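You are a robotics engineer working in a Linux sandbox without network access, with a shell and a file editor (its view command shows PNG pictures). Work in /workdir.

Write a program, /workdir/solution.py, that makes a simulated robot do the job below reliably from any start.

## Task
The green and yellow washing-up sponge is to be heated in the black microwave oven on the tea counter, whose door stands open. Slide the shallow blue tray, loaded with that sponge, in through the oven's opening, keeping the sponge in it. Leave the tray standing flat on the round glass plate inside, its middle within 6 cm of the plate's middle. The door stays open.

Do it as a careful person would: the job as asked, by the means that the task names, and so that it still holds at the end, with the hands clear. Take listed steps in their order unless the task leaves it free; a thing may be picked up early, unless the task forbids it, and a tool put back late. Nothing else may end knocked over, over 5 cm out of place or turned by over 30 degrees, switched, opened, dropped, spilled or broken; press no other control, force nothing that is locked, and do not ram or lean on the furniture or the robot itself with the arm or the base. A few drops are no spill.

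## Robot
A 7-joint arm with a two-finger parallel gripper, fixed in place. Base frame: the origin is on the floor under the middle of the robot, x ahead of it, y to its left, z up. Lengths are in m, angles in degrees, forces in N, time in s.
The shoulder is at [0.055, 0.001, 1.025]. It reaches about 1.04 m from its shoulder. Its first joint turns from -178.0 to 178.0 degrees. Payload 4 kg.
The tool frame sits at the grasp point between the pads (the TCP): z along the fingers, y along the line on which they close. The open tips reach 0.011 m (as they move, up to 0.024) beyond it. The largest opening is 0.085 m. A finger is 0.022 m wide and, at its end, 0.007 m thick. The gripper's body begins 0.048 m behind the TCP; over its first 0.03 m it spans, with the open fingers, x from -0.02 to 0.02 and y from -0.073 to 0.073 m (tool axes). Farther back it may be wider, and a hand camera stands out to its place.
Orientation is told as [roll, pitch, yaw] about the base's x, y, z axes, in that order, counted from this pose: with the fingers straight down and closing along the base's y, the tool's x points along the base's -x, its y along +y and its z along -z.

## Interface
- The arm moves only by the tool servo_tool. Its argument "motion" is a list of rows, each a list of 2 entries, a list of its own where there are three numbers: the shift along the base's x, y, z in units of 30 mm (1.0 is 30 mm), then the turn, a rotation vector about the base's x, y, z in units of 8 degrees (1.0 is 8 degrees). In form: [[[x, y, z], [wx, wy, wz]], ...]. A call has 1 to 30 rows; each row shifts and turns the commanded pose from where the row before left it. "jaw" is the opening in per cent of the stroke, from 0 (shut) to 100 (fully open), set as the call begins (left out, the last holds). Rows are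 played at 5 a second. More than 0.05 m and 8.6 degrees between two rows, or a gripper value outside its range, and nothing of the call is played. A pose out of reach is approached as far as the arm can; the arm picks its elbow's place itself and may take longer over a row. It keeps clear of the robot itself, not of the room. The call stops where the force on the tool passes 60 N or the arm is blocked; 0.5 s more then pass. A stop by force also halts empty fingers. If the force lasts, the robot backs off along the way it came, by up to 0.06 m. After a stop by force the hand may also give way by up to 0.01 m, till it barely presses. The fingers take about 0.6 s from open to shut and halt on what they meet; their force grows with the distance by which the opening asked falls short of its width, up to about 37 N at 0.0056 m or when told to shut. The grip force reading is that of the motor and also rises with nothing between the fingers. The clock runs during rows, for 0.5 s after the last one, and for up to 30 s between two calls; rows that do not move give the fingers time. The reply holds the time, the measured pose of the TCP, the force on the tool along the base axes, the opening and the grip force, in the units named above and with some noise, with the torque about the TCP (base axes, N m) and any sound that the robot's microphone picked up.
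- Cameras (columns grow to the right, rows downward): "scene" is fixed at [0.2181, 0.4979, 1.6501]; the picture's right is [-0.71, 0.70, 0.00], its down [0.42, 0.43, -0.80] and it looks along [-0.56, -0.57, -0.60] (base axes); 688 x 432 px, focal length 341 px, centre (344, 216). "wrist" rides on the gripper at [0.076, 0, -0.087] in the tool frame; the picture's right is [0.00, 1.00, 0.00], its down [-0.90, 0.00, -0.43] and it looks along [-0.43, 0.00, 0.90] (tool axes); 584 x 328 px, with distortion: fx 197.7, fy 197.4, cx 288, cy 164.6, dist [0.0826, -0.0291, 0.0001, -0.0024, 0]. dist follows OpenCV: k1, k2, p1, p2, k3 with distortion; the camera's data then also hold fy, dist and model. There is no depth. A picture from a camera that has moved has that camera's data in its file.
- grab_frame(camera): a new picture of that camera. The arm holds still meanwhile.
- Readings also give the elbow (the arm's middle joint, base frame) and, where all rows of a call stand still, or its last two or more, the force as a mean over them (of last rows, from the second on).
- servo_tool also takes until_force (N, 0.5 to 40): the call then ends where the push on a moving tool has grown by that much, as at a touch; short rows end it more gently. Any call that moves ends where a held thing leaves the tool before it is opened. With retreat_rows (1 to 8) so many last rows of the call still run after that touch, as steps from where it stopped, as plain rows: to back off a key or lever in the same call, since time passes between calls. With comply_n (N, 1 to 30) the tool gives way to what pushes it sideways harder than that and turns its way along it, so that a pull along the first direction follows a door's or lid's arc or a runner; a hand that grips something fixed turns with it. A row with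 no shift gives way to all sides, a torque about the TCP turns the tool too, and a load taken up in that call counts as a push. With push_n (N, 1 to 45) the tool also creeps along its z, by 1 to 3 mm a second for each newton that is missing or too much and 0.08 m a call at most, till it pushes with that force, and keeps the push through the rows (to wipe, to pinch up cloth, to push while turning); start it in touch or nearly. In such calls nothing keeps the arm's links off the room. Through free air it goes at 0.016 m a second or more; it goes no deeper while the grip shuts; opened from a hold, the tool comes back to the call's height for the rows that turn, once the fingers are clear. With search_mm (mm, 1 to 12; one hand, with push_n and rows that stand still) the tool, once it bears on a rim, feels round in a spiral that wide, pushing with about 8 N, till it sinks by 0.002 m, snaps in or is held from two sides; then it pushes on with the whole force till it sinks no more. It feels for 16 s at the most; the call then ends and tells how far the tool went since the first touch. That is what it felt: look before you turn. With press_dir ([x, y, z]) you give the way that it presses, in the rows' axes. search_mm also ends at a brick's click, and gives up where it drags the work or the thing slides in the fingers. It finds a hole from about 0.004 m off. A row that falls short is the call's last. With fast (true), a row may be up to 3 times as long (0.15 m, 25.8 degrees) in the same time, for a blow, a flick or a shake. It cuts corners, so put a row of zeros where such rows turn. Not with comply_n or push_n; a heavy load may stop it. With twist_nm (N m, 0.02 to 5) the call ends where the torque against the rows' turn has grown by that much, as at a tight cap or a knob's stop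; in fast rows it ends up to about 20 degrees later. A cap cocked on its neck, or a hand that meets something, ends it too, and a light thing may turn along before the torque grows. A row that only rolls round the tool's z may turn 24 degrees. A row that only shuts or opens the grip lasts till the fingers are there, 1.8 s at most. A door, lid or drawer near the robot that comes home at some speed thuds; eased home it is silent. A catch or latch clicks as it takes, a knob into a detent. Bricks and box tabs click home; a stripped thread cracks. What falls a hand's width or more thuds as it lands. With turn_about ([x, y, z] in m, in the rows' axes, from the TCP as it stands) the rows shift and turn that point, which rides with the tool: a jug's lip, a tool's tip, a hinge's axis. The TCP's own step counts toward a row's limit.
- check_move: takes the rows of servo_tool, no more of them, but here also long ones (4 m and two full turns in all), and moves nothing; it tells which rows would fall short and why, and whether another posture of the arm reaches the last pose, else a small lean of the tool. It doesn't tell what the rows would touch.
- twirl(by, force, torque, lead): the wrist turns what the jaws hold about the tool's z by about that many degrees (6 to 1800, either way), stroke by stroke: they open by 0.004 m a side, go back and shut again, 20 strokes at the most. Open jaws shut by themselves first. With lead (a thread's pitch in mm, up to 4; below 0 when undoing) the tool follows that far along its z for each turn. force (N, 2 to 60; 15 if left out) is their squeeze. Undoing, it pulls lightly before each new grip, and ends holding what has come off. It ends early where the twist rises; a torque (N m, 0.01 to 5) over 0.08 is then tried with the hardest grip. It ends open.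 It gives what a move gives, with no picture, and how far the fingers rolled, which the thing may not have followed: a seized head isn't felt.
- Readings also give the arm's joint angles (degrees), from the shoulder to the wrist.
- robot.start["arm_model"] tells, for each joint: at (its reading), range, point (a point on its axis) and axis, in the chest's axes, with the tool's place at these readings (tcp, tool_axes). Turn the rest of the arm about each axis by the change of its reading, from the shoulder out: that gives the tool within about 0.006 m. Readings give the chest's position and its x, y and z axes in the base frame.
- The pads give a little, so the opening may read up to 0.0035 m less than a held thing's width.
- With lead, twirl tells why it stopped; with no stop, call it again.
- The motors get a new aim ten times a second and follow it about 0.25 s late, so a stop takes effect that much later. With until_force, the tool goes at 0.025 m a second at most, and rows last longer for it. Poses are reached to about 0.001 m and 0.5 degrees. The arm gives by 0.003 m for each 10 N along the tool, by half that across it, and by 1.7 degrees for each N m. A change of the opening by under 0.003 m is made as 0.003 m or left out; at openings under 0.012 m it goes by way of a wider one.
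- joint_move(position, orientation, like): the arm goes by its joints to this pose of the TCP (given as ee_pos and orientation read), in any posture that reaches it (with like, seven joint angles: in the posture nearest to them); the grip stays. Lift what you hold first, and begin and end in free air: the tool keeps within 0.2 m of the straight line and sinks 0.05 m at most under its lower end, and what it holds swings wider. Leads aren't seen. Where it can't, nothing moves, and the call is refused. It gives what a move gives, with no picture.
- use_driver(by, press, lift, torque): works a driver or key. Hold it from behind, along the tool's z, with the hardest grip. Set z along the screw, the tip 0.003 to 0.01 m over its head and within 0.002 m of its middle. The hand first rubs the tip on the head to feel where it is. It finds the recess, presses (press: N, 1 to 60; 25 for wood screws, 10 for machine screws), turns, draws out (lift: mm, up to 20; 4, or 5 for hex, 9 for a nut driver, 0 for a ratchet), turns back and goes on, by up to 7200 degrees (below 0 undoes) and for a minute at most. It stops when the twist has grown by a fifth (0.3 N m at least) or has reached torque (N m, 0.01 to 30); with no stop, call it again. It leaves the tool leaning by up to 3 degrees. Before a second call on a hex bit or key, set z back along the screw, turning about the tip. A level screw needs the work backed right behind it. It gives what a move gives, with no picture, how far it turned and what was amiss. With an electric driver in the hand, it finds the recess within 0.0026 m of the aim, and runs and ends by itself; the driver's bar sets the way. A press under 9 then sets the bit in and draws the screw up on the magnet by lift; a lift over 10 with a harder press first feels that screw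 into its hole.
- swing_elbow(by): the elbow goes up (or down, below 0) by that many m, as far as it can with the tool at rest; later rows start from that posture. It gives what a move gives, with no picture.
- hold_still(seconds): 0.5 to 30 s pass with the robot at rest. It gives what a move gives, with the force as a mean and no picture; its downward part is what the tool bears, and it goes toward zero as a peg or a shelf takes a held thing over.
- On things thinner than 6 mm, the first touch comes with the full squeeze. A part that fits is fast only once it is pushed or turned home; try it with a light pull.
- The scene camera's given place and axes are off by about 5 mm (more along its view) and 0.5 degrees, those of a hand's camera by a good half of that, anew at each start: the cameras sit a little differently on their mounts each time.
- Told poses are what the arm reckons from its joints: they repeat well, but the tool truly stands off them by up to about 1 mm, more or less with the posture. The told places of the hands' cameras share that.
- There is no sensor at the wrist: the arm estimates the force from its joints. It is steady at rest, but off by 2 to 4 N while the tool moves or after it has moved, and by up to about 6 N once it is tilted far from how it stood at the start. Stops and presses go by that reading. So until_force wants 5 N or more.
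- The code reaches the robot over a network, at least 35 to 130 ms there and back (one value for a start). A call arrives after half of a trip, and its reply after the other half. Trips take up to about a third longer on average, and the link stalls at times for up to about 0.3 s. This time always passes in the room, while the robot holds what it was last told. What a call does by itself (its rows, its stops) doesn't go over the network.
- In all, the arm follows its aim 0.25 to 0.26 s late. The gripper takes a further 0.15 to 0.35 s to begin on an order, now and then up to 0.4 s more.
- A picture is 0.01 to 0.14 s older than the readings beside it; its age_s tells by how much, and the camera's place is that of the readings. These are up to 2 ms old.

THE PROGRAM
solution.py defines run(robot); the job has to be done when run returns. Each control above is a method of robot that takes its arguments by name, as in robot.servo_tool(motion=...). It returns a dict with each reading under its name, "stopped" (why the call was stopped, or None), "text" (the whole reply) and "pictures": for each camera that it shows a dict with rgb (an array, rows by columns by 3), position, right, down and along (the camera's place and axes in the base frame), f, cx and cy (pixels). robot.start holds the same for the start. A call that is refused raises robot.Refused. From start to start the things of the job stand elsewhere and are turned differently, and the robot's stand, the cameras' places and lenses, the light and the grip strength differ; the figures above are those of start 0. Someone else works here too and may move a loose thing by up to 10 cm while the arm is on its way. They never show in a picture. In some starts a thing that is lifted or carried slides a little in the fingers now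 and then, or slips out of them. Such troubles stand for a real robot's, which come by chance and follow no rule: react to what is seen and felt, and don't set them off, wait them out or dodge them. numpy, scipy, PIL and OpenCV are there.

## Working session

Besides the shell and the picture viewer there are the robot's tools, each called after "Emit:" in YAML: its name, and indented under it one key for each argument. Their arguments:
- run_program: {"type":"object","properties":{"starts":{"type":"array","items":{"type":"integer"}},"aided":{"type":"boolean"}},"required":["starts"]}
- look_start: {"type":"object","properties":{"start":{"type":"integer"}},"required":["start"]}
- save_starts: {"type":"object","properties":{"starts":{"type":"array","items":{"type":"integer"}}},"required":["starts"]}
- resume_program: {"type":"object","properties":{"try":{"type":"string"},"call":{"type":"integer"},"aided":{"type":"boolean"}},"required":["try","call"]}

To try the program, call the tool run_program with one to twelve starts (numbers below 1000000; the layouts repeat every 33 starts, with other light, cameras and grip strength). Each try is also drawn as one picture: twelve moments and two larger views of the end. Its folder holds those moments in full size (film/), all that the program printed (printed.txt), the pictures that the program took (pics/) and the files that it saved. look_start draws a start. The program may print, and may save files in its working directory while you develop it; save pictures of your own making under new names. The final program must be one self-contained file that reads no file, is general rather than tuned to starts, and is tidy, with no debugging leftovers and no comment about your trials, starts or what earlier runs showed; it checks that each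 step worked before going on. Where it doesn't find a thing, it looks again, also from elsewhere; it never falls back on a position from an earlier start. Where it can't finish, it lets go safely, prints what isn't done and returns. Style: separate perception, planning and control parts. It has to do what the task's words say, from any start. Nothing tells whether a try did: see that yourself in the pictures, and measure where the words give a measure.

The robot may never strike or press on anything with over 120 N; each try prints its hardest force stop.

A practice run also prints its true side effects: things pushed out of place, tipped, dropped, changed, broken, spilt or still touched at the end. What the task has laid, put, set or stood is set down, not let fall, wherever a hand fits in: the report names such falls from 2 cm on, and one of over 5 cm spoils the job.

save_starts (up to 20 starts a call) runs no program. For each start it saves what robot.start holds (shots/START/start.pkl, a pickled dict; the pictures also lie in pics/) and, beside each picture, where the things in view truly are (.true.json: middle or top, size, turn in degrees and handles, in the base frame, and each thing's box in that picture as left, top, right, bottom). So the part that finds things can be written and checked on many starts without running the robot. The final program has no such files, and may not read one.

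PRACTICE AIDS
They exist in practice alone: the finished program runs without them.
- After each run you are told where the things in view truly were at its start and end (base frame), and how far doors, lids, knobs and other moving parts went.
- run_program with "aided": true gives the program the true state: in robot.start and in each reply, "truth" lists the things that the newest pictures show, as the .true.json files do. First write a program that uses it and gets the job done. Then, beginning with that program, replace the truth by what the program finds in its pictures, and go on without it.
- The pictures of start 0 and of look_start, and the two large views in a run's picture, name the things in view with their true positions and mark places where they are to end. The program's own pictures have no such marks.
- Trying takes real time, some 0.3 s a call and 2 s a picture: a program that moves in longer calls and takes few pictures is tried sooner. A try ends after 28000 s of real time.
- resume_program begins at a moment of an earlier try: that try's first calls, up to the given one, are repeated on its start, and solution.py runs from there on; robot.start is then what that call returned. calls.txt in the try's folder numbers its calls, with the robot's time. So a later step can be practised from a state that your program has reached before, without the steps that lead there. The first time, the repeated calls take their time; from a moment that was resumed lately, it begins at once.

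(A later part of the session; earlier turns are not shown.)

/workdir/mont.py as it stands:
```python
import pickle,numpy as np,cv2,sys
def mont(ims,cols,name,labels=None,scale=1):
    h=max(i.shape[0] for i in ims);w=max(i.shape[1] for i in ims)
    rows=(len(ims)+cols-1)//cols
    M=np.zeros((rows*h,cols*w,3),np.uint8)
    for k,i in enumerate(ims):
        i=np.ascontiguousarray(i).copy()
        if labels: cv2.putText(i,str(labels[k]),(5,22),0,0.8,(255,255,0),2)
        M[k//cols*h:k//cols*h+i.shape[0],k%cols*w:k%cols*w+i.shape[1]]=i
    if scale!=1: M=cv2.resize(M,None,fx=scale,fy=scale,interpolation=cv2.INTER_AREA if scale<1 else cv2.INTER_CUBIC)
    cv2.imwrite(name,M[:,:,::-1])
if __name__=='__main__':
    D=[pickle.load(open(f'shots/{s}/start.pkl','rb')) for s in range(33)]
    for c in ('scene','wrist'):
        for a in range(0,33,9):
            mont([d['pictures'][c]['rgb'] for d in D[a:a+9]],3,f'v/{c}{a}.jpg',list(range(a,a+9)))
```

View /workdir/v/scene0.jpg

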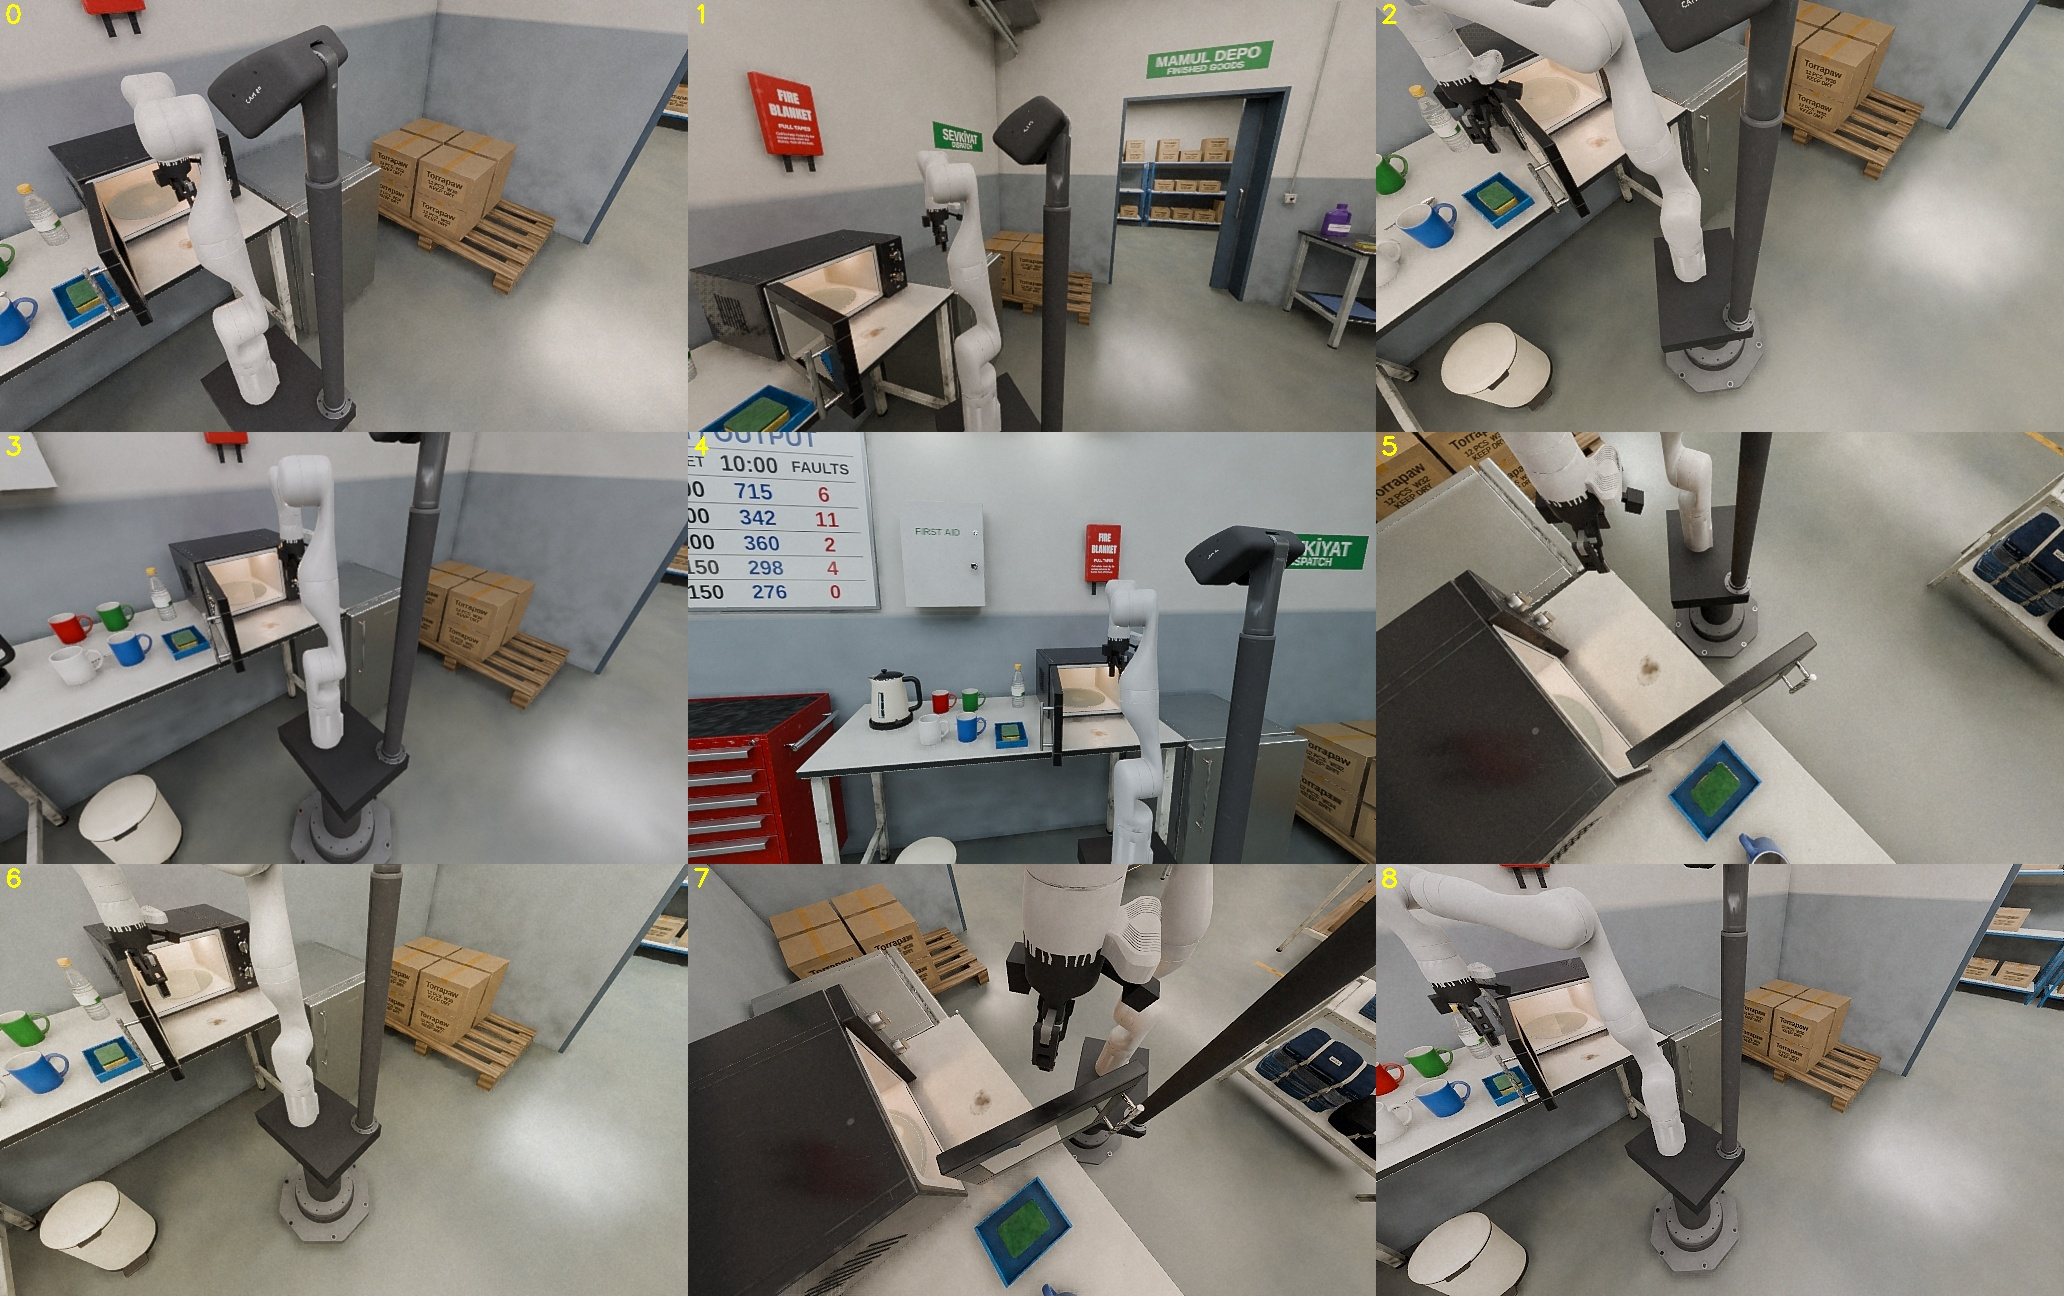

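View /workdir/v/wrist0.jpg

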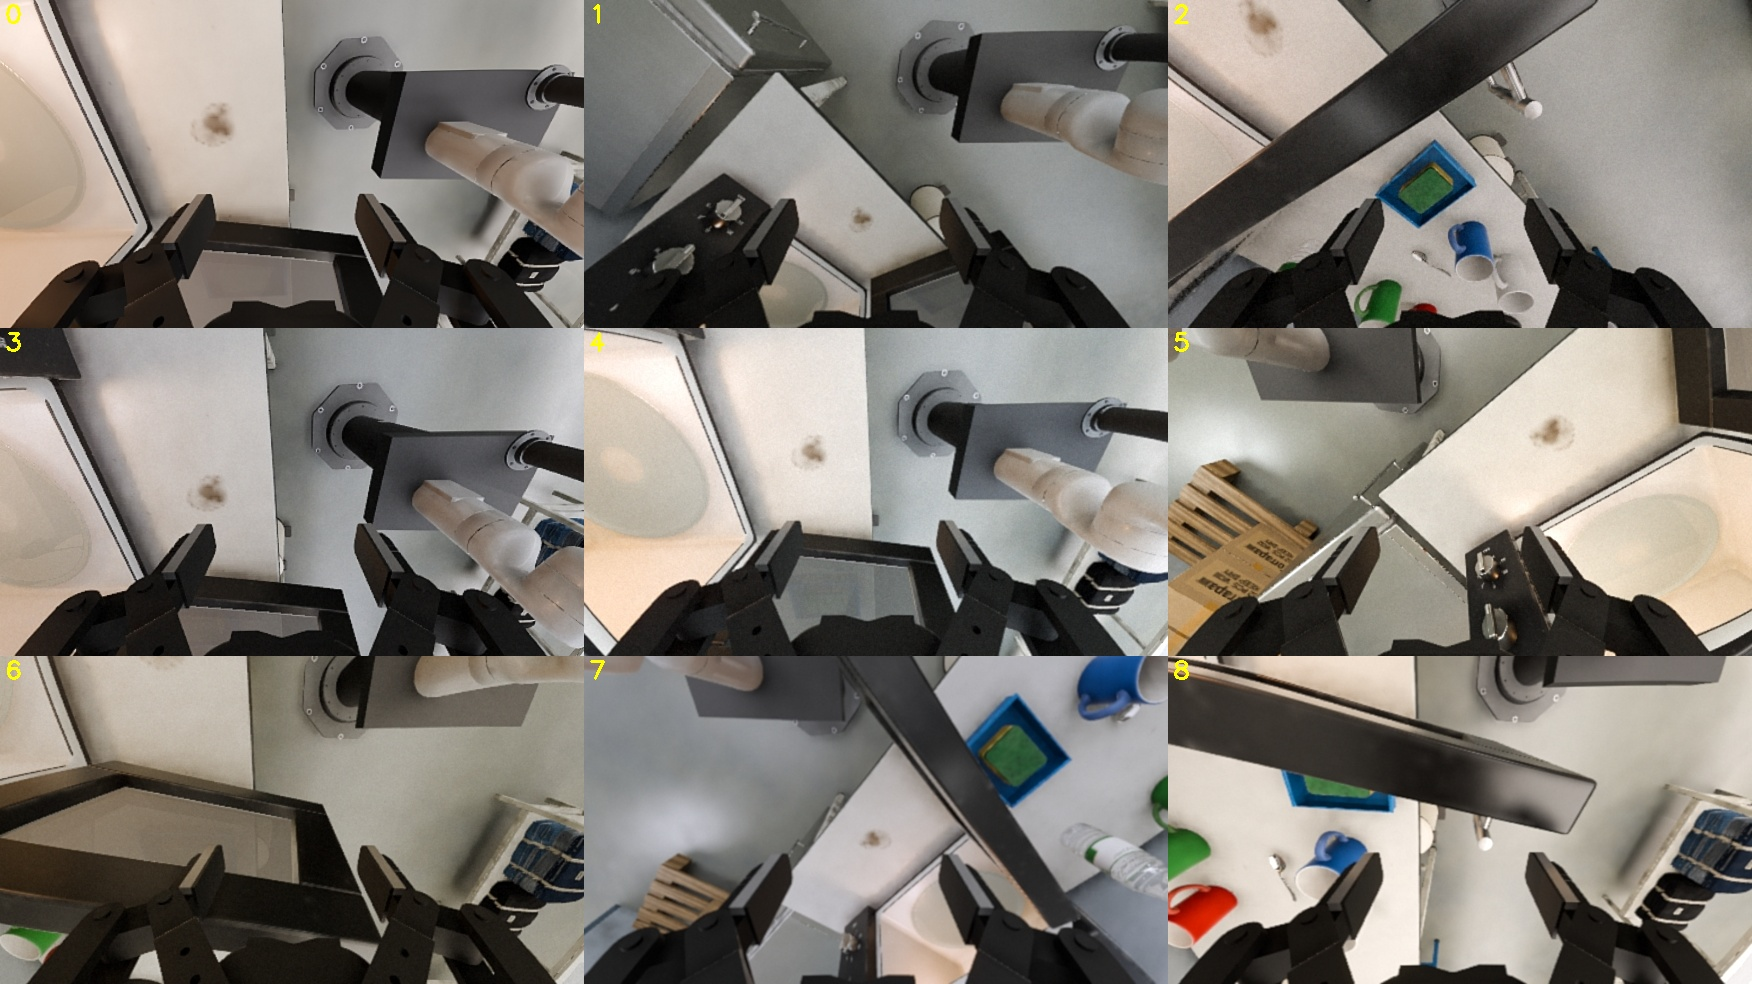

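```bash
cd /workdir; cat > tab2.py <<'E'
import pickle,json,glob,numpy as np,os
np.set_printoptions(precision=3,suppress=True,linewidth=200)
for s in sorted(int(x) for x in os.listdir('shots')):
    d=pickle.load(open(f'shots/{s}/start.pkl','rb'))
    T={}
    L=[]
    for c in ('scene','wrist'):
        for t in json.load(open(f'shots/{s}/pics/000_{c}.true.json'))['things']: T.setdefault(t['name'],t);L.append(t)
    tr=T.get('ticket tray',{});pl=T.get('microwave plate',{});do=T.get('microwave door',{})
    pv=np.array(do['pivot']);h=np.array(do['handles'][0])-pv
    a=np.arctan2(h[1],h[0])-np.radians(163.15)
    R=np.array([[np.cos(a),np.sin(a),0],[-np.sin(a),np.cos(a),0],[0,0,1]])
    o=pv*[1,1,0]
    f=lambda p:R@(np.array(p)-o)
    print(s,'yaw %.1f'%((np.degrees(a)+180)%360-180),tr['yaw'],'tray',f(tr['centre'])[:2],'plate',f(pl['top'])[:2] if pl else None,'sh',f([.055,0,1])[:2],'ee',f(d['ee_pos']),'sp',(f(T['counter sponge']['centre'])-f(tr['centre'])) if 'counter sponge' in T else None,[(n,f(T[n]['centre'])) for n in T if n in('mug','teaspoon')])
print(f(do['handles'][0]),f(do['centre']),f(T['microwave power dial']['centre']))
E
python3 tab2.py; cat shots/18/pics/*true.json | tr '{' '\n' | grep -E "mug|spoon"; python3 -c "
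import pickle
for s in range(0,33,3):
    d=pickle.load(open(f'shots/{s}/start.pkl','rb'));w=d['pictures']['wrist'];print(w['f'],w['cx'],w['cy'],w['dist'],w['position']-d['ee_pos'],w['along'],d['pictures']['scene']['f'],d['joint angles'])
"
```

```text
0 yaw -88.0 -88.0 tray [-0.121  0.122] plate [ 0.179 -0.181] sh [-0.588 -0.092] ee [-0.215 -0.183  1.111] sp [0.    0.    0.005] []
1 yaw -49.6 -50.0 tray [-0.135  0.122] plate [ 0.179 -0.18 ] sh [-0.569 -0.109] ee [-0.287 -0.354  1.184] sp None []
2 yaw -47.9 -48.0 tray [-0.094  0.162] plate [ 0.179 -0.181] sh [-0.604 -0.074] ee [-0.233  0.095  1.175] sp [0.    0.    0.005] [('mug', array([-0.074,  0.312,  0.947]))]
3 yaw -88.6 -89.0 tray [-0.037  0.122] plate [ 0.18  -0.181] sh [-0.597 -0.089] ee [-0.238 -0.25   1.112] sp None []
4 yaw -88.2 -88.0 tray [-0.093  0.18 ] plate [ 0.18  -0.181] sh [-0.591 -0.097] ee [-0.219 -0.197  1.172] sp None []
5 yaw 38.5 38.0 tray [-0.042  0.122] plate [ 0.179 -0.181] sh [-0.52  -0.457] ee [-0.198 -0.328  1.172] sp None []
6 yaw -92.0 -92.0 tray [-0.093  0.153] plate [ 0.179 -0.181] sh [-0.572 -0.202] ee [-0.279 -0.019  1.157] sp [0.    0.    0.005] [('mug', array([-0.074,  0.303,  0.947]))]
7 yaw 51.8 52.0 tray [-0.032  0.122] plate None sh [-0.567 -0.083] ee [-0.225 -0.052  1.228] sp [0.    0.    0.005] []
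8 yaw -94.1 -94.0 tray [-0.094  0.1  ] plate [ 0.18 -0.18] sh [-0.6   -0.195] ee [-0.282  0.086  1.17 ] sp [0.    0.    0.005] [('mug', array([-0.074,  0.249,  0.947]))]
9 yaw -40.6 -41.0 tray [-0.093  0.148] plate None sh [-0.6   -0.151] ee [-0.265 -0.202  1.142] sp [0.    0.    0.005] []
10 yaw -0.1 0.0 tray [-0.033  0.122] plate [ 0.178 -0.182] sh [-0.545 -0.44 ] ee [-0.239 -0.153  1.179] sp [0.    0.    0.005] []
11 yaw -94.7 -95.0 tray [-0.157  0.123] plate [ 0.18 -0.18] sh [-0.564 -0.252] ee [-0.384  0.119  1.159] sp [0.    0.    0.005] [('mug', array([-0.138,  0.273,  0.947]))]
12 yaw -88.0 -88.0 tray [-0.059  0.122] plate [ 0.179 -0.18 ] sh [-0.537 -0.464] ee [-0.305 -0.123  1.16 ] sp [0.    0.    0.005] []
13 yaw -89.4 -89.0 tray [-0.155  0.123] plate [ 0.18 -0.18] sh [-0.585 -0.124] ee [-0.26  -0.366  1.112] sp None []
14 yaw -87.3 -87.0 tray [-0.147  0.122] plate [ 0.18  -0.181] sh [-0.624 -0.112] ee [-0.236  0.075  1.112] sp [0.    0.    0.005] [('mug', array([-0.127,  0.272,  0.947]))]
15 yaw -5.2 -5.0 tray [-0.155  0.122] plate [ 0.178 -0.182] sh [-0.593 -0.192] ee [-0.272 -0.186  1.194] sp [0.    0.    0.005] []
16 yaw -84.5 -85.0 tray [-0.148  0.123] plate [ 0.18  -0.181] sh [-0.589 -0.309] ee [-0.301 -0.128  1.112] sp [0.    0.    0.005] []
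17 yaw -89.7 -90.0 tray [-0.046  0.122] plate [ 0.179 -0.181] sh [-0.57  -0.101] ee [-0.214 -0.033  1.112] sp [0.    0.    0.005] [('mug', array([-0.026,  0.272,  0.947]))]
18 yaw -86.9 -87.0 tray [-0.094  0.168] plate [ 0.18 -0.18] sh [-0.587 -0.146] ee [-0.297  0.167  1.112] sp [0.    0.    0.005] [('mug', array([-0.074,  0.318,  0.947])), ('teaspoon', array([0.065, 0.342, 0.907]))]
19 yaw -96.4 -96.0 tray [-0.127  0.123] plate [ 0.179 -0.18 ] sh [-0.56  -0.345] ee [-0.379 -0.066  1.24 ] sp [0.    0.    0.005] []
20 yaw -88.8 -89.0 tray [-0.151  0.122] plate [ 0.179 -0.18 ] sh [-0.618 -0.145] ee [-0.3   -0.002  1.232] sp [0.    0.    0.005] [('mug', array([-0.132,  0.273,  0.947]))]
21 yaw -85.2 -85.0 tray [-0.094  0.179] plate [ 0.179 -0.18 ] sh [-0.583 -0.184] ee [-0.212 -0.236  1.112] sp None []
22 yaw -38.4 -38.0 tray [-0.093  0.163] plate [ 0.18 -0.18] sh [-0.588 -0.127] ee [-0.279 -0.029  1.174] sp [0.    0.    0.005] []
23 yaw -93.9 -94.0 tray [-0.041  0.123] plate [ 0.18 -0.18] sh [-0.581 -0.282] ee [-0.23  -0.193  1.154] sp [0.    0.    0.005] []
24 yaw 44.5 44.0 tray [-0.093  0.16 ] plate None sh [-0.559 -0.372] ee [-0.242 -0.212  1.112] sp [0.    0.    0.005] []
25 yaw -92.0 -92.0 tray [-0.147  0.122] plate [ 0.18 -0.18] sh [-0.644 -0.161] ee [-0.272 -0.145  1.138] sp [0.    0.    0.005] []
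26 yaw -47.8 -48.0 tray [-0.094  0.188] plate [ 0.179 -0.181] sh [-0.596 -0.127] ee [-0.385  0.179  1.133] sp [0.    0.    0.005] [('mug', array([-0.074,  0.338,  0.947]))]
27 yaw 51.4 51.0 tray [-0.058  0.122] plate [ 0.18 -0.18] sh [-0.584 -0.211] ee [-0.166 -0.272  1.181] sp None []
28 yaw -86.0 -86.0 tray [-0.094  0.153] plate [ 0.179 -0.181] sh [-0.614 -0.065] ee [-0.247 -0.056  1.112] sp [0.    0.    0.005] [('mug', array([-0.074,  0.303,  0.947]))]
29 yaw -94.4 -94.0 tray [-0.094  0.092] plate [ 0.179 -0.181] sh [-0.534 -0.438] ee [-0.17  -0.383  1.112] sp None []
30 yaw -88.6 -89.0 tray [-0.094  0.174] plate [ 0.18  -0.181] sh [-0.544 -0.363] ee [-0.41  -0.066  1.161] sp None []
31 yaw -94.5 -94.0 tray [-0.056  0.122] plate [ 0.18  -0.181] sh [-0.58  -0.222] ee [-0.224 -0.409  1.113] sp None []
32 yaw -92.3 -92.0 tray [-0.056  0.122] plate [ 0.179 -0.181] sh [-0.56  -0.354] ee [-0.23  -0.224  1.195] sp None []
[-0.306  0.093  1.041] [-0.172  0.016  1.041] [-0.014 -0.402  1.094]
"name": "mug", "centre": [0.546, -0.487, 0.947], "size": [0.116, 0.078, 0.095], "yaw": -177.0, "tilt": 0, "foot_top_z": [0.9, 0.995], "handles": [[0.492, -0.49, 0.955]], "box": [223, 117, 253, 145]}, 
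"name": "mug", "centre": [0.685, -0.479, 0.947], "size": [0.116, 0.078, 0.095], "yaw": -177.0, "tilt": 0, "foot_top_z": [0.9, 0.995], "handles": [[0.632, -0.482, 0.955]], "box": [189, 123, 221, 152]}, 
"name": "teaspoon", "centre": [0.577, -0.625, 0.907], "size": [0.14, 0.029, 0.014], "yaw": -177.0, "tilt": 0, "foot_top_z": [0.9, 0.914], "handles": [[0.597, -0.624, 0.907]]}]}
"name": "mug", "centre": [0.546, -0.487, 0.947], "size": [0.116, 0.078, 0.095], "yaw": -177.0, "tilt": 0, "foot_top_z": [0.9, 0.995], "handles": [[0.492, -0.49, 0.955]], "box": [108, 200, 186, 265]}, 
"name": "mug", "centre": [0.685, -0.479, 0.947], "size": [0.116, 0.078, 0.095], "yaw": -177.0, "tilt": 0, "foot_top_z": [0.9, 0.995], "handles": [[0.632, -0.482, 0.955]], "box": [184, 261, 211, 311]}, 
"name": "teaspoon", "centre": [0.577, -0.625, 0.907], "size": [0.14, 0.029, 0.014], "yaw": -177.0, "tilt": 0, "foot_top_z": [0.9, 0.914], "handles": [[0.597, -0.624, 0.907]], "box": [72, 197, 115, 252]}]}
197.7 288.0 164.6 [ 0.0826 -0.0291  0.0001 -0.0024  0.    ] [-0.0772 -0.0003  0.0858] [ 4.321e-01  9.000e-04 -9.019e-01] 340.7 [-102.7, 9.8, 0.2, 83.6, 0.0, 86.7, -77.1]
197.7 288.0 164.6 [ 0.0826 -0.0291  0.0001 -0.0024  0.    ] [-0.0768 -0.0002  0.0856] [ 0.4293 -0.0018 -0.9032] 288.0 [-112.7, 11.2, 1.1, 81.7, -0.2, 87.1, -66.2]
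197.7 288.0 164.6 [ 0.0826 -0.0291  0.0001 -0.0024  0.    ] [-0.0777  0.0003  0.0854] [ 4.298e-01  2.000e-04 -9.029e-01] 283.0 [-60.7, 4.1, 0.3, 81.9, 0.0, 94.0, -119.1]
197.7 288.0 164.6 [ 0.0826 -0.0291  0.0001 -0.0024  0.    ] [-0.077   0.0001  0.0854] [ 4.299e-01 -4.000e-04 -9.029e-01] 294.1 [-49.8, 2.7, 0.3, 86.1, 0.0, 91.1, -129.9]
197.7 288.0 164.6 [ 0.0826 -0.0291  0.0001 -0.0024  0.    ] [-0.0768 -0.0002  0.0857] [ 0.4302 -0.0019 -0.9027] 275.5 [-17.4, 13.2, 21.2, 70.9, -4.8, 96.7, -142.4]
197.7 288.0 164.6 [ 0.0826 -0.0291  0.0001 -0.0024  0.    ] [-0.0773 -0.0002  0.0851] [ 0.4309 -0.     -0.9024] 336.0 [104.8, -25.9, 70.4, 79.9, 25.6, 107.5, 151.8]
197.7 288.0 164.6 [ 0.0826 -0.0291  0.0001 -0.0024  0.    ] [-0.077  -0.0004  0.0855] [ 4.309e-01 -2.000e-04 -9.025e-01] 266.3 [-22.3, 15.3, 25.0, 77.5, -6.4, 88.6, -133.3]
197.7 288.0 164.6 [ 0.0826 -0.0291  0.0001 -0.0024  0.    ] [-0.0769 -0.0005  0.0854] [ 4.315e-01  9.000e-04 -9.022e-01] 323.0 [-93.6, 8.4, 0.6, 85.1, -0.1, 86.5, -85.7]
197.7 288.0 164.6 [ 0.0826 -0.0291  0.0001 -0.0024  0.    ] [-7.81e-02 -1.00e-04  8.52e-02] [ 4.302e-01  1.000e-04 -9.027e-01] 297.0 [71.3, 5.4, -0.4, 88.6, 0.0, 85.9, 108.2]
197.7 288.0 164.6 [ 0.0826 -0.0291  0.0001 -0.0024  0.    ] [-0.0766 -0.0005  0.0856] [ 0.4279  0.0027 -0.9038] 273.3 [42.5, 15.3, -1.1, 63.7, 0.2, 101.0, 136.4]
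197.7 288.0 164.6 [ 0.0826 -0.0291  0.0001 -0.0024  0.    ] [-7.69e-02 -1.00e-04  8.57e-02] [ 0.4301 -0.0031 -0.9027] 280.9 [-15.6, 0.8, 8.1, 84.6, -0.1, 94.6, -156.4]
```

Emit:
look_start:
  start: 7

```text
t: 0.0
ee_pos: [0.2427, 0.2878, 1.2284]
orientation: [0.0, -0.1, 0.0]
force: [0.0, 0.0, 0.0]
ft_torque: [0.0, 0.0, 0.0]
gripper_width: 0.0852
grasp_force: 0.1
joint angles: [58.5, 5.5, 1.3, 67.0, -0.1, 107.4, 122.8]
elbow: [0.086, 0.032, 1.4439]
chest position: [0.0002, 0.0001, 1.0248]
chest axes: [[1.0, 0.0004, 0.0], [-0.0004, 1.0, 0.0], [0.0, 0.0, 1.0]]
pictures: runs/003_start7/pics/000_scene.png, runs/003_start7/pics/000_wrist.png
```

```bash
cd /workdir; python3 -c "
import pickle,cv2
from mont import mont
D={s:pickle.load(open(f'shots/{s}/start.pkl','rb')) for s in range(33)}
mont([D[s]['pictures']['scene']['rgb'] for s in (7,10,24,27,15,26)],2,'v/a.jpg',[7,10,24,27,15,26],1.4)
"
```

```text
(no output)
```

View /workdir/v/a.jpg

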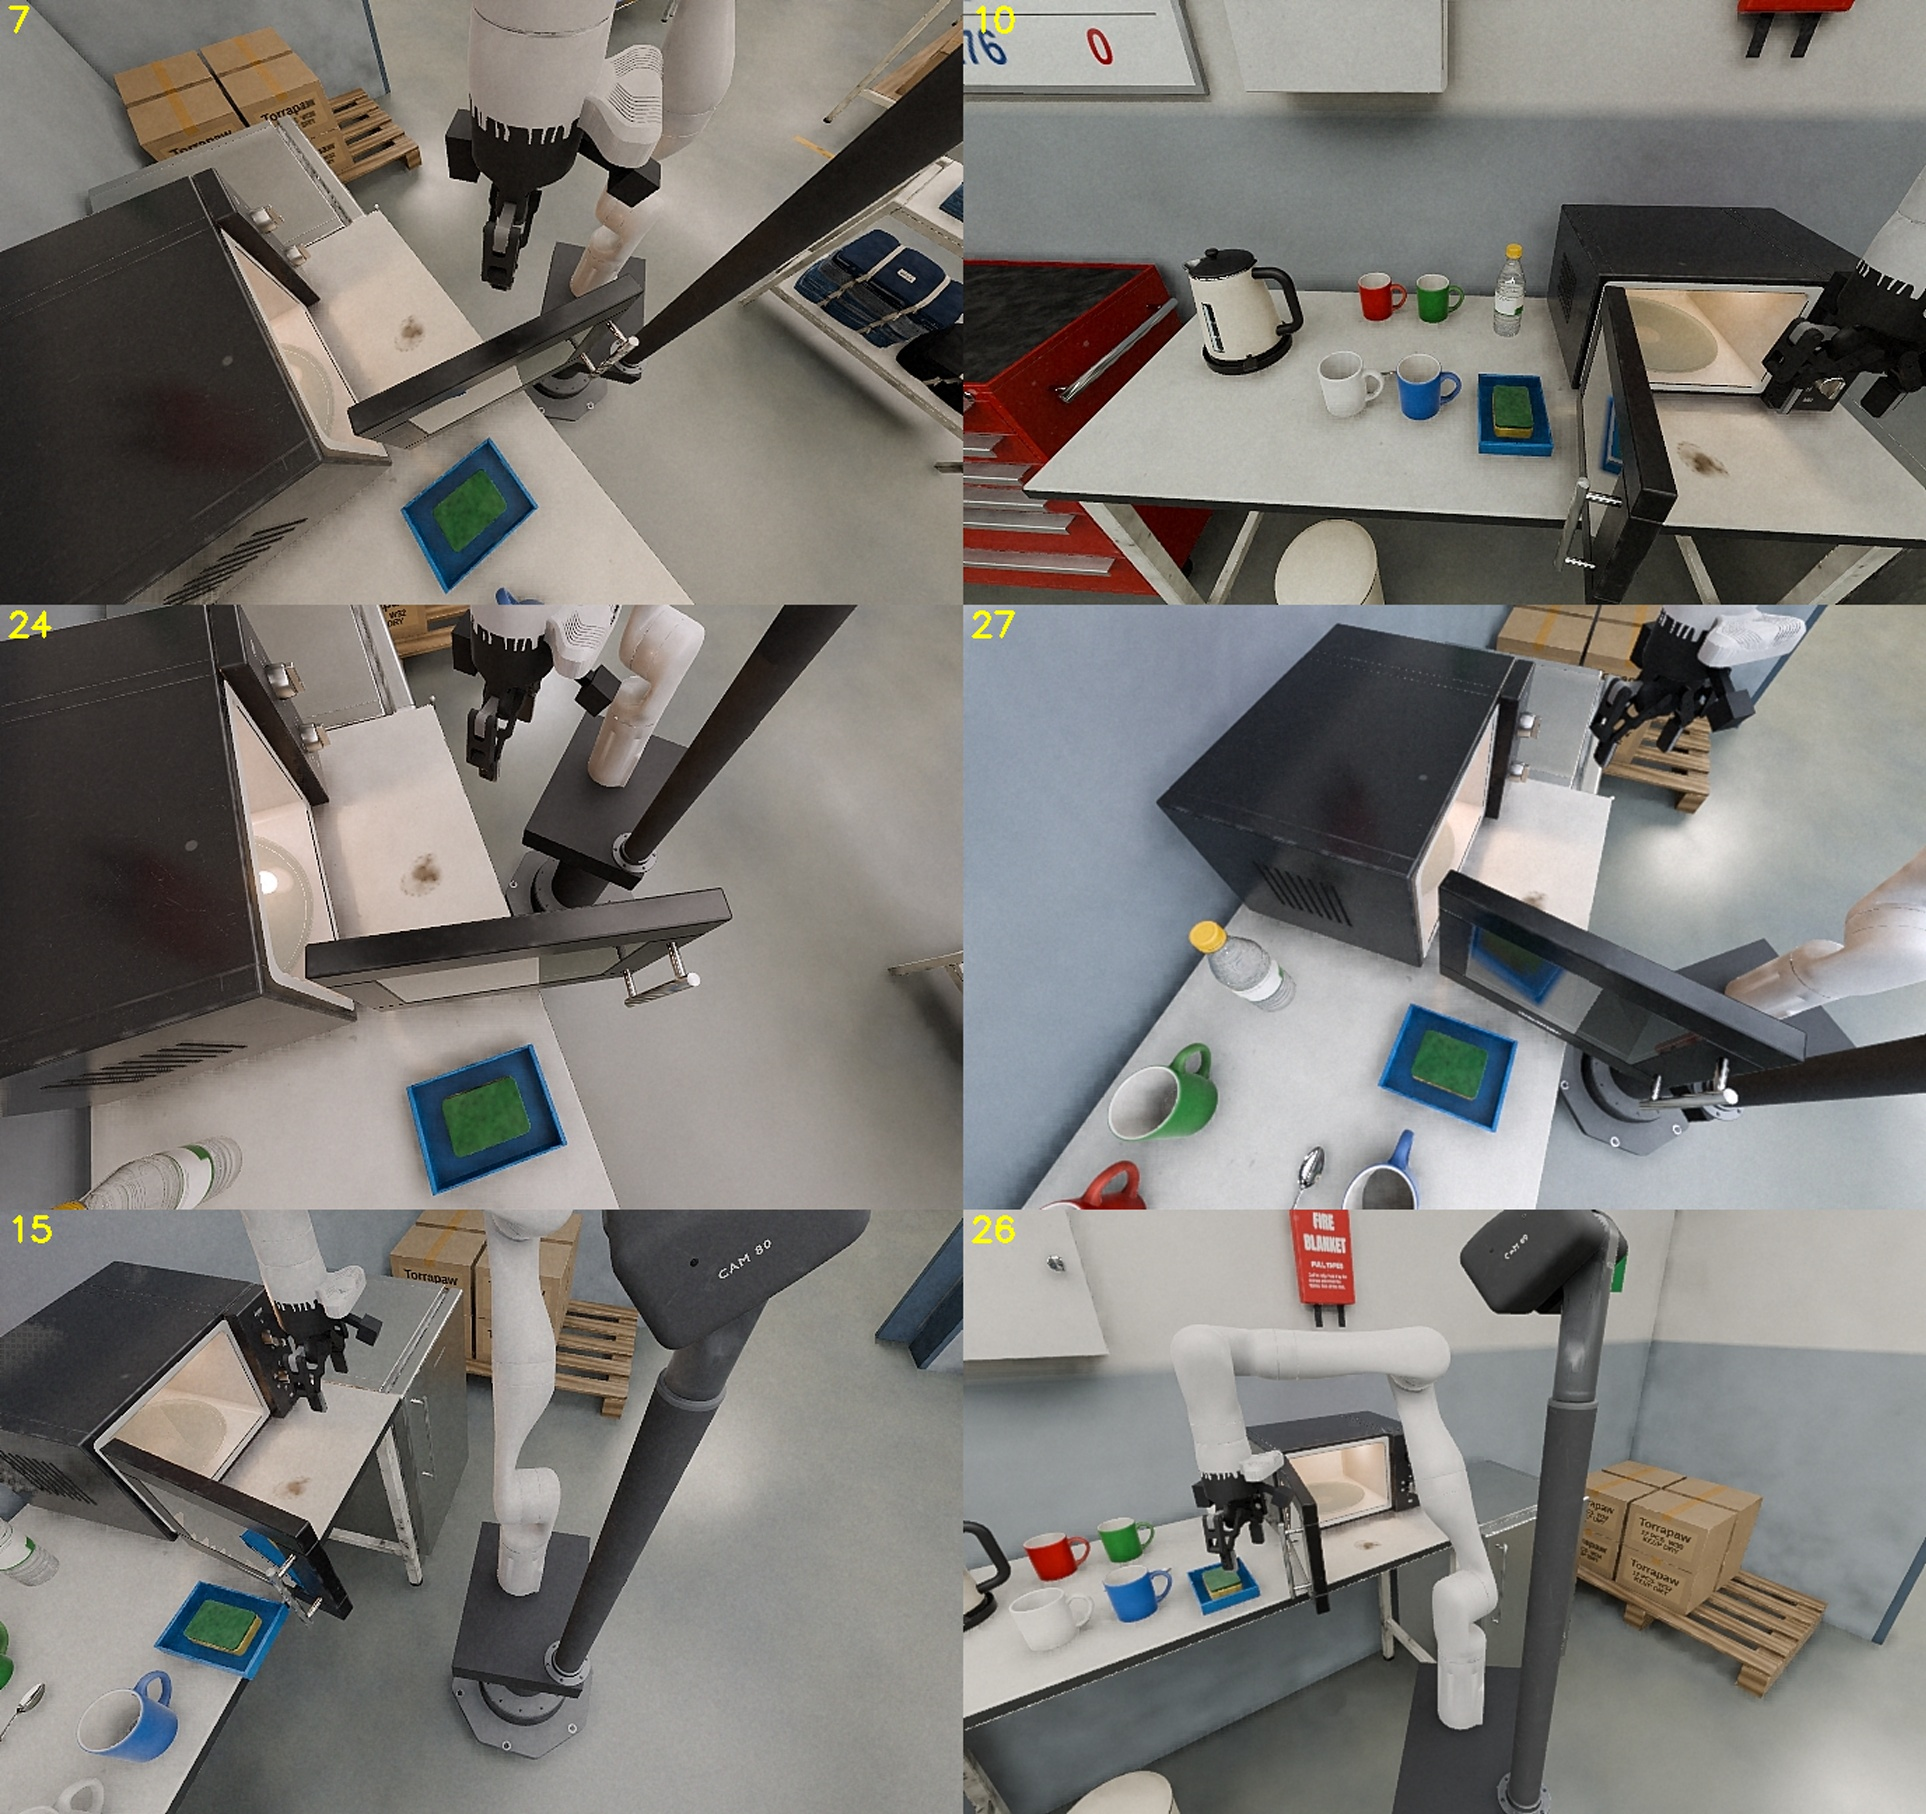

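```bash
cd /workdir; cat > base.py <<'E'
import pickle
import numpy as np, cv2
from scipy.spatial.transform import Rotation as Rot
np.set_printoptions(precision=4,suppress=True,linewidth=200)
DOWN=np.diag([-1.,1,-1])
def rz(a): return Rot.from_euler('z',a,degrees=True).as_matrix()
def tool_axes(heading,dip):
    return rz(heading)@Rot.from_euler('y',dip,degrees=True).as_matrix()@np.array([[0,0,1.],[0,-1,0],[1,0,0]])
def pose(r): return np.array(r['ee_pos']),Rot.from_euler('xyz',r['orientation'],degrees=True).as_matrix()@DOWN
class Arm:
    def __init__(s,robot): s.robot=robot;s.r=robot.start;s.n=0;s.truth={};s.upd(s.r)
    def upd(s,r):
        if 'ee_pos' in r: s.r=r
        t=r.get('truth')
        if t:
            if isinstance(t,dict): t=t['things']
            for x in t: s.truth[x['name']]=x
    def move(s,p,R=None,step=.04,turn=7,**k):
        p0,R0=pose(s.r)
        w=np.zeros(3) if R is None else Rot.from_matrix(R@R0.T).as_rotvec(degrees=True)
        d=np.array(p)-p0
        n=int(max(1,np.ceil(np.linalg.norm(d)/step),np.ceil(np.linalg.norm(w)/turn)))
        rows=[[list(d/n/.03),list(w/n/8)]]*n
        for i in range(0,n,30):
            s.upd(s.robot.servo_tool(motion=rows[i:i+30],**k))
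            if s.r['stopped']: break
        p1,R1=pose(s.r)
        print('move',np.array(p),'err',p1-p,'ang',0 if R is None else round(np.degrees(Rot.from_matrix(R@R1.T).magnitude()),2),s.r['stopped'],s.r['joint angles'],s.r['force'],s.r['gripper_width'],s.r['grasp_force'],s.r['t'])
        return s.r
    def jaw(s,j):
        s.upd(s.robot.servo_tool(motion=[[[0,0,0],[0,0,0]]]*3,jaw=j));print(s.r['text'])
    def snap(s,cam='wrist'):
        r=s.robot.grab_frame(camera=cam);s.upd(r)
        pic=dict(r['pictures'][cam]);pic['pose']=pose(s.r);pic['truth']=dict(s.truth);pic['cam']=cam;pic['width']=s.r['gripper_width'];pic['q']=s.r['joint angles']
        pickle.dump(pic,open('snap%02d.pkl'%s.n,'wb'));s.n+=1
        return pic
def oven_truth(T):
    do=T['microwave door'];pv=np.array(do['pivot']);h=np.array(do['handles'][0])-pv
    return pv*[1,1,0],(np.degrees(np.arctan2(h[1],h[0]))-163.15+180)%360-180
E
cat > ex1.py <<'E'
def run(robot):
    a=Arm(robot)
    o,yaw=oven_truth(a.truth)
    W=lambda p:o+rz(yaw)@np.array(p)
    p,R=pose(a.r)
    r=a.move([p[0],p[1],1.3]);print(r['text'],r.keys(),r['pictures'].keys())
    j7=a.r['joint angles'][6]
    for k in (.5,1): a.move([p[0],p[1],1.3],rz(-j7*k)@R)
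    a.snap();a.snap('scene')
    h=np.degrees(np.arctan2(p[1],p[0]-.055))
    for dh,dip,rad,z in ((0,45,.5,1.35),(25,45,.5,1.35),(-25,45,.5,1.35)):
        a.move(rz(h+dh)@[rad,0,z]+[.055,0,0],tool_axes(h+dh,dip));a.snap();a.snap('scene')
    for P,hd,dip in (([-.15,-.18,1.25],0,30),([-.2,-.18,1.1],0,15),([-.15,-.18,1.0],0,5),([-.06,-.18,1.0],0,5),([-.1,-.3,1.05],25,10),([-.1,-.12,1.05],0,25),([-.15,-.18,1.3],0,45),([-.1,.15,1.3],0,60)):
        a.move(W(P),tool_axes(yaw+hd,dip));a.snap();a.snap('scene')
    a.jaw(0);a.snap();a.snap('scene')
    print(robot.check_move(motion=[[[0,0,-3],[0,0,0]],[[30,0,0],[0,0,0]]]))
E
cat base.py ex1.py > solution.py
```

```text
(no output)
```

Emit:
run_program:
  starts: [10]
  aided: true

```text
start 10: the program ran to its end; ended at 32 s after 42 calls; force stops 0; side effects: none; picture: runs/004_start10/film.png
truly, at the start (base frame, m): ticket tray middle [0.567, 0.561, 0.915], turned 0.0 degrees; microwave plate top [0.778, 0.257, 0.952], turned -90.0 degrees; microwave door middle [0.428, 0.455, 1.041], turned to 100.0 degrees (shut 0.0, open 100.0); microwave timer dial middle [0.584, 0.037, 0.997], turned to -0.0 degrees (shut 0.0, open 300.0); counter sponge middle [0.567, 0.561, 0.92]
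truly, at the end (base frame, m): ticket tray middle [0.567, 0.561, 0.915], turned 0.0 degrees; microwave plate top [0.778, 0.257, 0.952], turned -90.0 degrees; microwave door middle [0.428, 0.455, 1.041], turned to 100.0 degrees (shut 0.0, open 100.0); counter sponge middle [0.567, 0.561, 0.92]; lid middle [0.836, 0.55, 1.11], turned 0.0 degrees
truly, parts that move: microwave door turns from 0 (shut) to 100 (open) degrees: 100 at the start, 100 to 100 on the way, 100 at the end; microwave timer dial turns from 0 (shut) to 300 (open) degrees: -0 at the start, -0 to -0 on the way, -0 at the end; microwave power dial turns from 0 (shut) to 180 (open) degrees: 180 at the start, 180 to 180 on the way, 180 at the end; microwave turntable turns from 0 (shut) to 90 (open) degrees: 0 at the start, 0 to 0 on the way, 0 at the end
18.7
move [0.4498 0.2591 1.    ] err [-0.0005  0.0005  0.0001] ang 0.29 None [53.2, 45.0, -26.4, 138.6, 107.4, 102.6, -175.2] [1.2, 4.2, 0.4] 0.0851 0.0 20.0
move [0.5398 0.2591 1.    ] err [ 0.0007 -0.0006  0.0007] ang 0.19 None [41.1, 44.0, -20.6, 132.0, 124.2, 93.6, -167.1] [0.4, 4.1, 0.8] 0.0851 0.0 21.4
move [0.4997 0.1391 1.05  ] err [ 0.0265  0.0782 -0.0321] ang 16.4 None [17.9, 43.0, -39.4, 145.0, 140.2, 100.4, -160.2] [1.1, 3.5, -0.1] 0.0851 0.0 23.1
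move [0.4999 0.3191 1.05  ] err [-0.0004  0.0004  0.0001] ang 0.34 None [24.4, 32.6, -55.2, 116.5, 100.2, 81.3, -131.0] [0.8, 3.7, 0.3] 0.0851 0.2 24.6
move [0.4498 0.2591 1.3   ] err [-0.      0.0008 -0.0001] ang 0.25 None [-11.7, 7.7, -78.7, 74.6, 48.2, 82.7, -62.5] [1.6, 2.1, 0.3] 0.0851 0.1 26.8
move [0.5001 0.5891 1.3   ] err [-0.0205 -0.1321 -0.0018] ang 6.0 None [62.3, 44.9, -48.4, 1.3, 82.2, 112.2, -44.0] [1.6, 0.6, -0.8] 0.0851 0.0 29.5
t: 31.6
ee_pos: [0.48, 0.4567, 1.2988]
orientation: [0.0, 36.1, 179.8]
force: [2.4, 0.4, 0.5]
mean force: [2.29, 0.53, 0.34]
ft_torque: [-0.13, 0.52, -0.18]
gripper_width: 0.0
grasp_force: 20.8
joint angles: [62.3, 44.9, -48.3, 1.2, 82.2, 112.2, -43.9]
elbow: [0.2028, 0.2569, 1.326]
joints allow a turn about the tool's z of: [130.0, -220.0]
chest position: [0.0001, -0.0001, 1.0248]
chest axes: [[1.0, 0.0, 0.0], [0.0, 1.0, 0.0], [0.0, 0.0, 1.0]]
{'stopped': None, 'text': 'would fall short: row 2 (row 2: joint 4 at its end (1 is at the shoulder); short by 0.756 m and 0.0 degrees; no clear posture reaches the last pose from here)', 'would fall short': 'row 2 (row 2: joint 4 at its end (1 is at the shoulder); short by 0.756 m and 0.0 degrees; no clear posture reaches the last pose from here)', 'truth': [{'name': 'ticket tray', 'centre': [0.567, 0.561, 0.915], 'size': [0.16, 0.12, 0.03], 'yaw': 0.0, 'tilt': 0, 'foot_top_z': [0.9, 0.93]}, {'name': 'microwave plate', 'top': [0.778, 0.257, 0.952], 'size': [0.197, 0.197], 'yaw': -90.0}, {'name': 'microwave door', 'centre': [0.428, 0.455, 1.041], 'handles': [[0.294, 0.532, 1.041]], 'moves': 'turns', 'axis': [0.0, 0.0, -1.0], 'pivot': [0.6, 0.439, 1.035], 'now': 100.0, 'shut_open': [0.0, 100.0]}, {'name': 'counter sponge', 'centre': [0.567, 0.561, 0.92], 'corners': [[0.612, 0.591, 0.907], [0.522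, 0.591, 0.907], [0.522, 0.531, 0.907], [0.612, 0.531, 0.933]], 'top_z': 0.935}, {'name': 'lid', 'centre': [0.836, 0.55, 1.11], 'size': [0.032, 0.032, 0.013], 'yaw': 0.0, 'tilt': 0, 'foot_top_z': [1.103, 1.116]}], 'pictures': {}}
```

```bash
cd /workdir; cut -c1-400 runs/004_start10/printed.txt | head -40; ls runs/004_start10 runs/004_start10/pics; cat > showsn.py <<'E'
import pickle,sys,glob
from mont import mont
d=sys.argv[1];cam=sys.argv[2]
F=sorted(glob.glob(d+'/snap*.pkl'));P=[(f[-6:-4],pickle.load(open(f,'rb'))) for f in F]
P=[(n,p) for n,p in P if p['cam']==cam]
mont([p['rgb'] for n,p in P],3,f'v/{cam}.jpg',[n for n,p in P])
E
python3 showsn.py runs/004_start10 wrist;python3 showsn.py runs/004_start10 scene
```

```text
move [0.3605 0.2864 1.3   ] err [-0.0006  0.     -0.0401] ang 0 None [42.5, 18.9, -1.9, 43.4, 0.8, 117.6, 136.0] [-1.1, 0.6, -1.1] 0.0851 0.0 1.2
t: 1.2
ee_pos: [0.3599, 0.2864, 1.2599]
orientation: [0.0, -0.1, 0.0]
force: [-1.1, 0.6, -1.1]
ft_torque: [-0.14, 0.02, -0.13]
gripper_width: 0.0851
grasp_force: 0.0
joint angles: [42.5, 18.9, -1.9, 43.4, 0.8, 117.6, 136.0]
elbow: [0.1641, 0.0878, 1.4229]
out of reach, approached as far as the arm can: row 3 (row 3: joint 6 at its end (1 is at the shoulder); short by 0.01 m and 0.0 degrees)
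joints allow a turn about the tool's z of: [310.0, -40.0]
chest position: [0.0001, -0.0001, 1.0248]
chest axes: [[1.0, 0.0, 0.0], [0.0, 1.0, 0.0], [0.0, 0.0, 1.0]] dict_keys(['stopped', 'text', 't', 'ee_pos', 'orientation', 'force', 'ft_torque', 'gripper_width', 'grasp_force', 'joint angles', 'elbow', 'out of reach, approached as far as the arm can', "joints allow a turn about the tool's z of", 'chest position', 'chest axes', 'truth', 'pictures']) dict_keys([])
move [0.3605 0.2864 1.3   ] err [-0.0009 -0.0007 -0.0376] ang 61.11 None [43.0, 18.4, -0.9, 43.6, 0.4, 117.3, 129.4] [0.2, -0.6, -0.7] 0.0851 0.1 2.1
move [0.3605 0.2864 1.3   ] err [-0.0011 -0.0017 -0.0339] ang 115.61 None [40.9, 18.4, -4.5, 42.9, 1.5, 117.6, 115.1] [-0.3, 0.6, -0.7] 0.0851 0.0 3.3
move [0.4198 0.342  1.35  ] err [0.0005 0.001  0.0007] ang 0.31 None [40.2, -1.1, -3.2, 67.6, 0.1, 68.8, -0.3] [1.1, 2.1, -0.4] 0.0851 0.1 7.6
move [0.2411 0.4641 1.35  ] err [ 0.0009 -0.0009 -0.0002] ang 0.33 None [51.1, -1.1, -17.0, 68.1, 0.0, 67.9, 0.0] [0.4, 0.4, 0.2] 0.0851 0.1 10.2
move [0.5301 0.1558 1.35  ] err [-0.001   0.002  -0.0004] ang 0.63 None [26.8, -1.9, 8.3, 68.7, -0.1, 68.4, 0.1] [1.7, 2.6, 0.3] 0.0851 0.0 13.9
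move [0.4498 0.2591 1.25  ] err [-0.      0.0001  0.0007] ang 0.44 None [33.1, -3.2, -29.4, 100.2, 58.8, 62.3, -82.6] [1.6, 3.0, 0.2] 0.0851 0.1 16.1
move [0.3998 0.2592 1.1   ] err [ 0.0005 -0.0009 -0.0009] ang 0.33 None [49.6, 14.6, -36.6, 132.7, 89.7, 82.1, -143.5] [1.5, 3.5, 0.6] 0.0851 0.0 18.7
move [0.4498 0.2591 1.    ] err [-0.0005  0.0005  0.0001] ang 0.29 None [53.2, 45.0, -26.4, 138.6, 107.4, 102.6, -175.2] [1.2, 4.2, 0.4] 0.0851 0.0 20.0
move [0.5398 0.2591 1.    ] err [ 0.0007 -0.0006  0.0007] ang 0.19 None [41.1, 44.0, -20.6, 132.0, 124.2, 93.6, -167.1] [0.4, 4.1, 0.8] 0.0851 0.0 21.4
move [0.4997 0.1391 1.05  ] err [ 0.0265  0.0782 -0.0321] ang 16.4 None [17.9, 43.0, -39.4, 145.0, 140.2, 100.4, -160.2] [1.1, 3.5, -0.1] 0.0851 0.0 23.1
move [0.4999 0.3191 1.05  ] err [-0.0004  0.0004  0.0001] ang 0.34 None [24.4, 32.6, -55.2, 116.5, 100.2, 81.3, -131.0] [0.8, 3.7, 0.3] 0.0851 0.2 24.6
move [0.4498 0.2591 1.3   ] err [-0.      0.0008 -0.0001] ang 0.25 None [-11.7, 7.7, -78.7, 74.6, 48.2, 82.7, -62.5] [1.6, 2.1, 0.3] 0.0851 0.1 26.8
move [0.5001 0.5891 1.3   ] err [-0.0205 -0.1321 -0.0018] ang 6.0 None [62.3, 44.9, -48.4, 1.3, 82.2, 112.2, -44.0] [1.6, 0.6, -0.8] 0.0851 0.0 29.5
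t: 31.6
ee_pos: [0.48, 0.4567, 1.2988]
orientation: [0.0, 36.1, 179.8]
force: [2.4, 0.4, 0.5]
mean force: [2.29, 0.53, 0.34]
ft_torque: [-0.13, 0.52, -0.18]
gripper_width: 0.0
grasp_force: 20.8
joint angles: [62.3, 44.9, -48.3, 1.2, 82.2, 112.2, -43.9]
elbow: [0.2028, 0.2569, 1.326]
joints allow a turn about the tool's z of: [130.0, -220.0]
chest position: [0.0001, -0.0001, 1.0248]
chest axes: [[1.0, 0.0, 0.0], [0.0, 1.0, 0.0], [0.0, 0.0, 1.0]]
runs/004_start10:
calls.txt
film
film.png
pics
printed.txt
snap00.pkl
snap01.pkl
snap02.pkl
snap03.pkl
snap04.pkl
snap05.pkl
snap06.pkl
snap07.pkl
snap08.pkl
snap09.pkl
snap10.pkl
snap11.pkl
snap12.pkl
snap13.pkl
snap14.pkl
snap15.pkl
snap16.pkl
snap17.pkl
snap18.pkl
snap19.pkl
snap20.pkl
snap21.pkl
snap22.pkl
snap23.pkl
snap24.pkl
snap25.pkl
solution.py

runs/004_start10/pics:
000_scene.json
000_scene.png
000_wrist.json
000_wrist.png
004_wrist.json
004_wrist.png
005_scene.json
005_scene.png
007_wrist.json
007_wrist.png
008_scene.json
008_scene.png
010_wrist.json
010_wrist.png
011_scene.json
011_scene.png
013_wrist.json
013_wrist.png
014_scene.json
014_scene.png
016_wrist.json
016_wrist.png
017_scene.json
017_scene.png
019_wrist.json
019_wrist.png
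020_scene.json
020_scene.png
022_wrist.json
022_wrist.png
023_scene.json
023_scene.png
025_wrist.json
025_wrist.png
026_scene.json
026_scene.png
028_wrist.json
028_wrist.png
029_scene.json
029_scene.png
031_wrist.json
031_wrist.png
032_scene.json
032_scene.png
034_wrist.json
034_wrist.png
035_scene.json
035_scene.png
037_wrist.json
037_wrist.png
038_scene.json
038_scene.png
040_wrist.json
040_wrist.png
041_scene.json
041_scene.png
```

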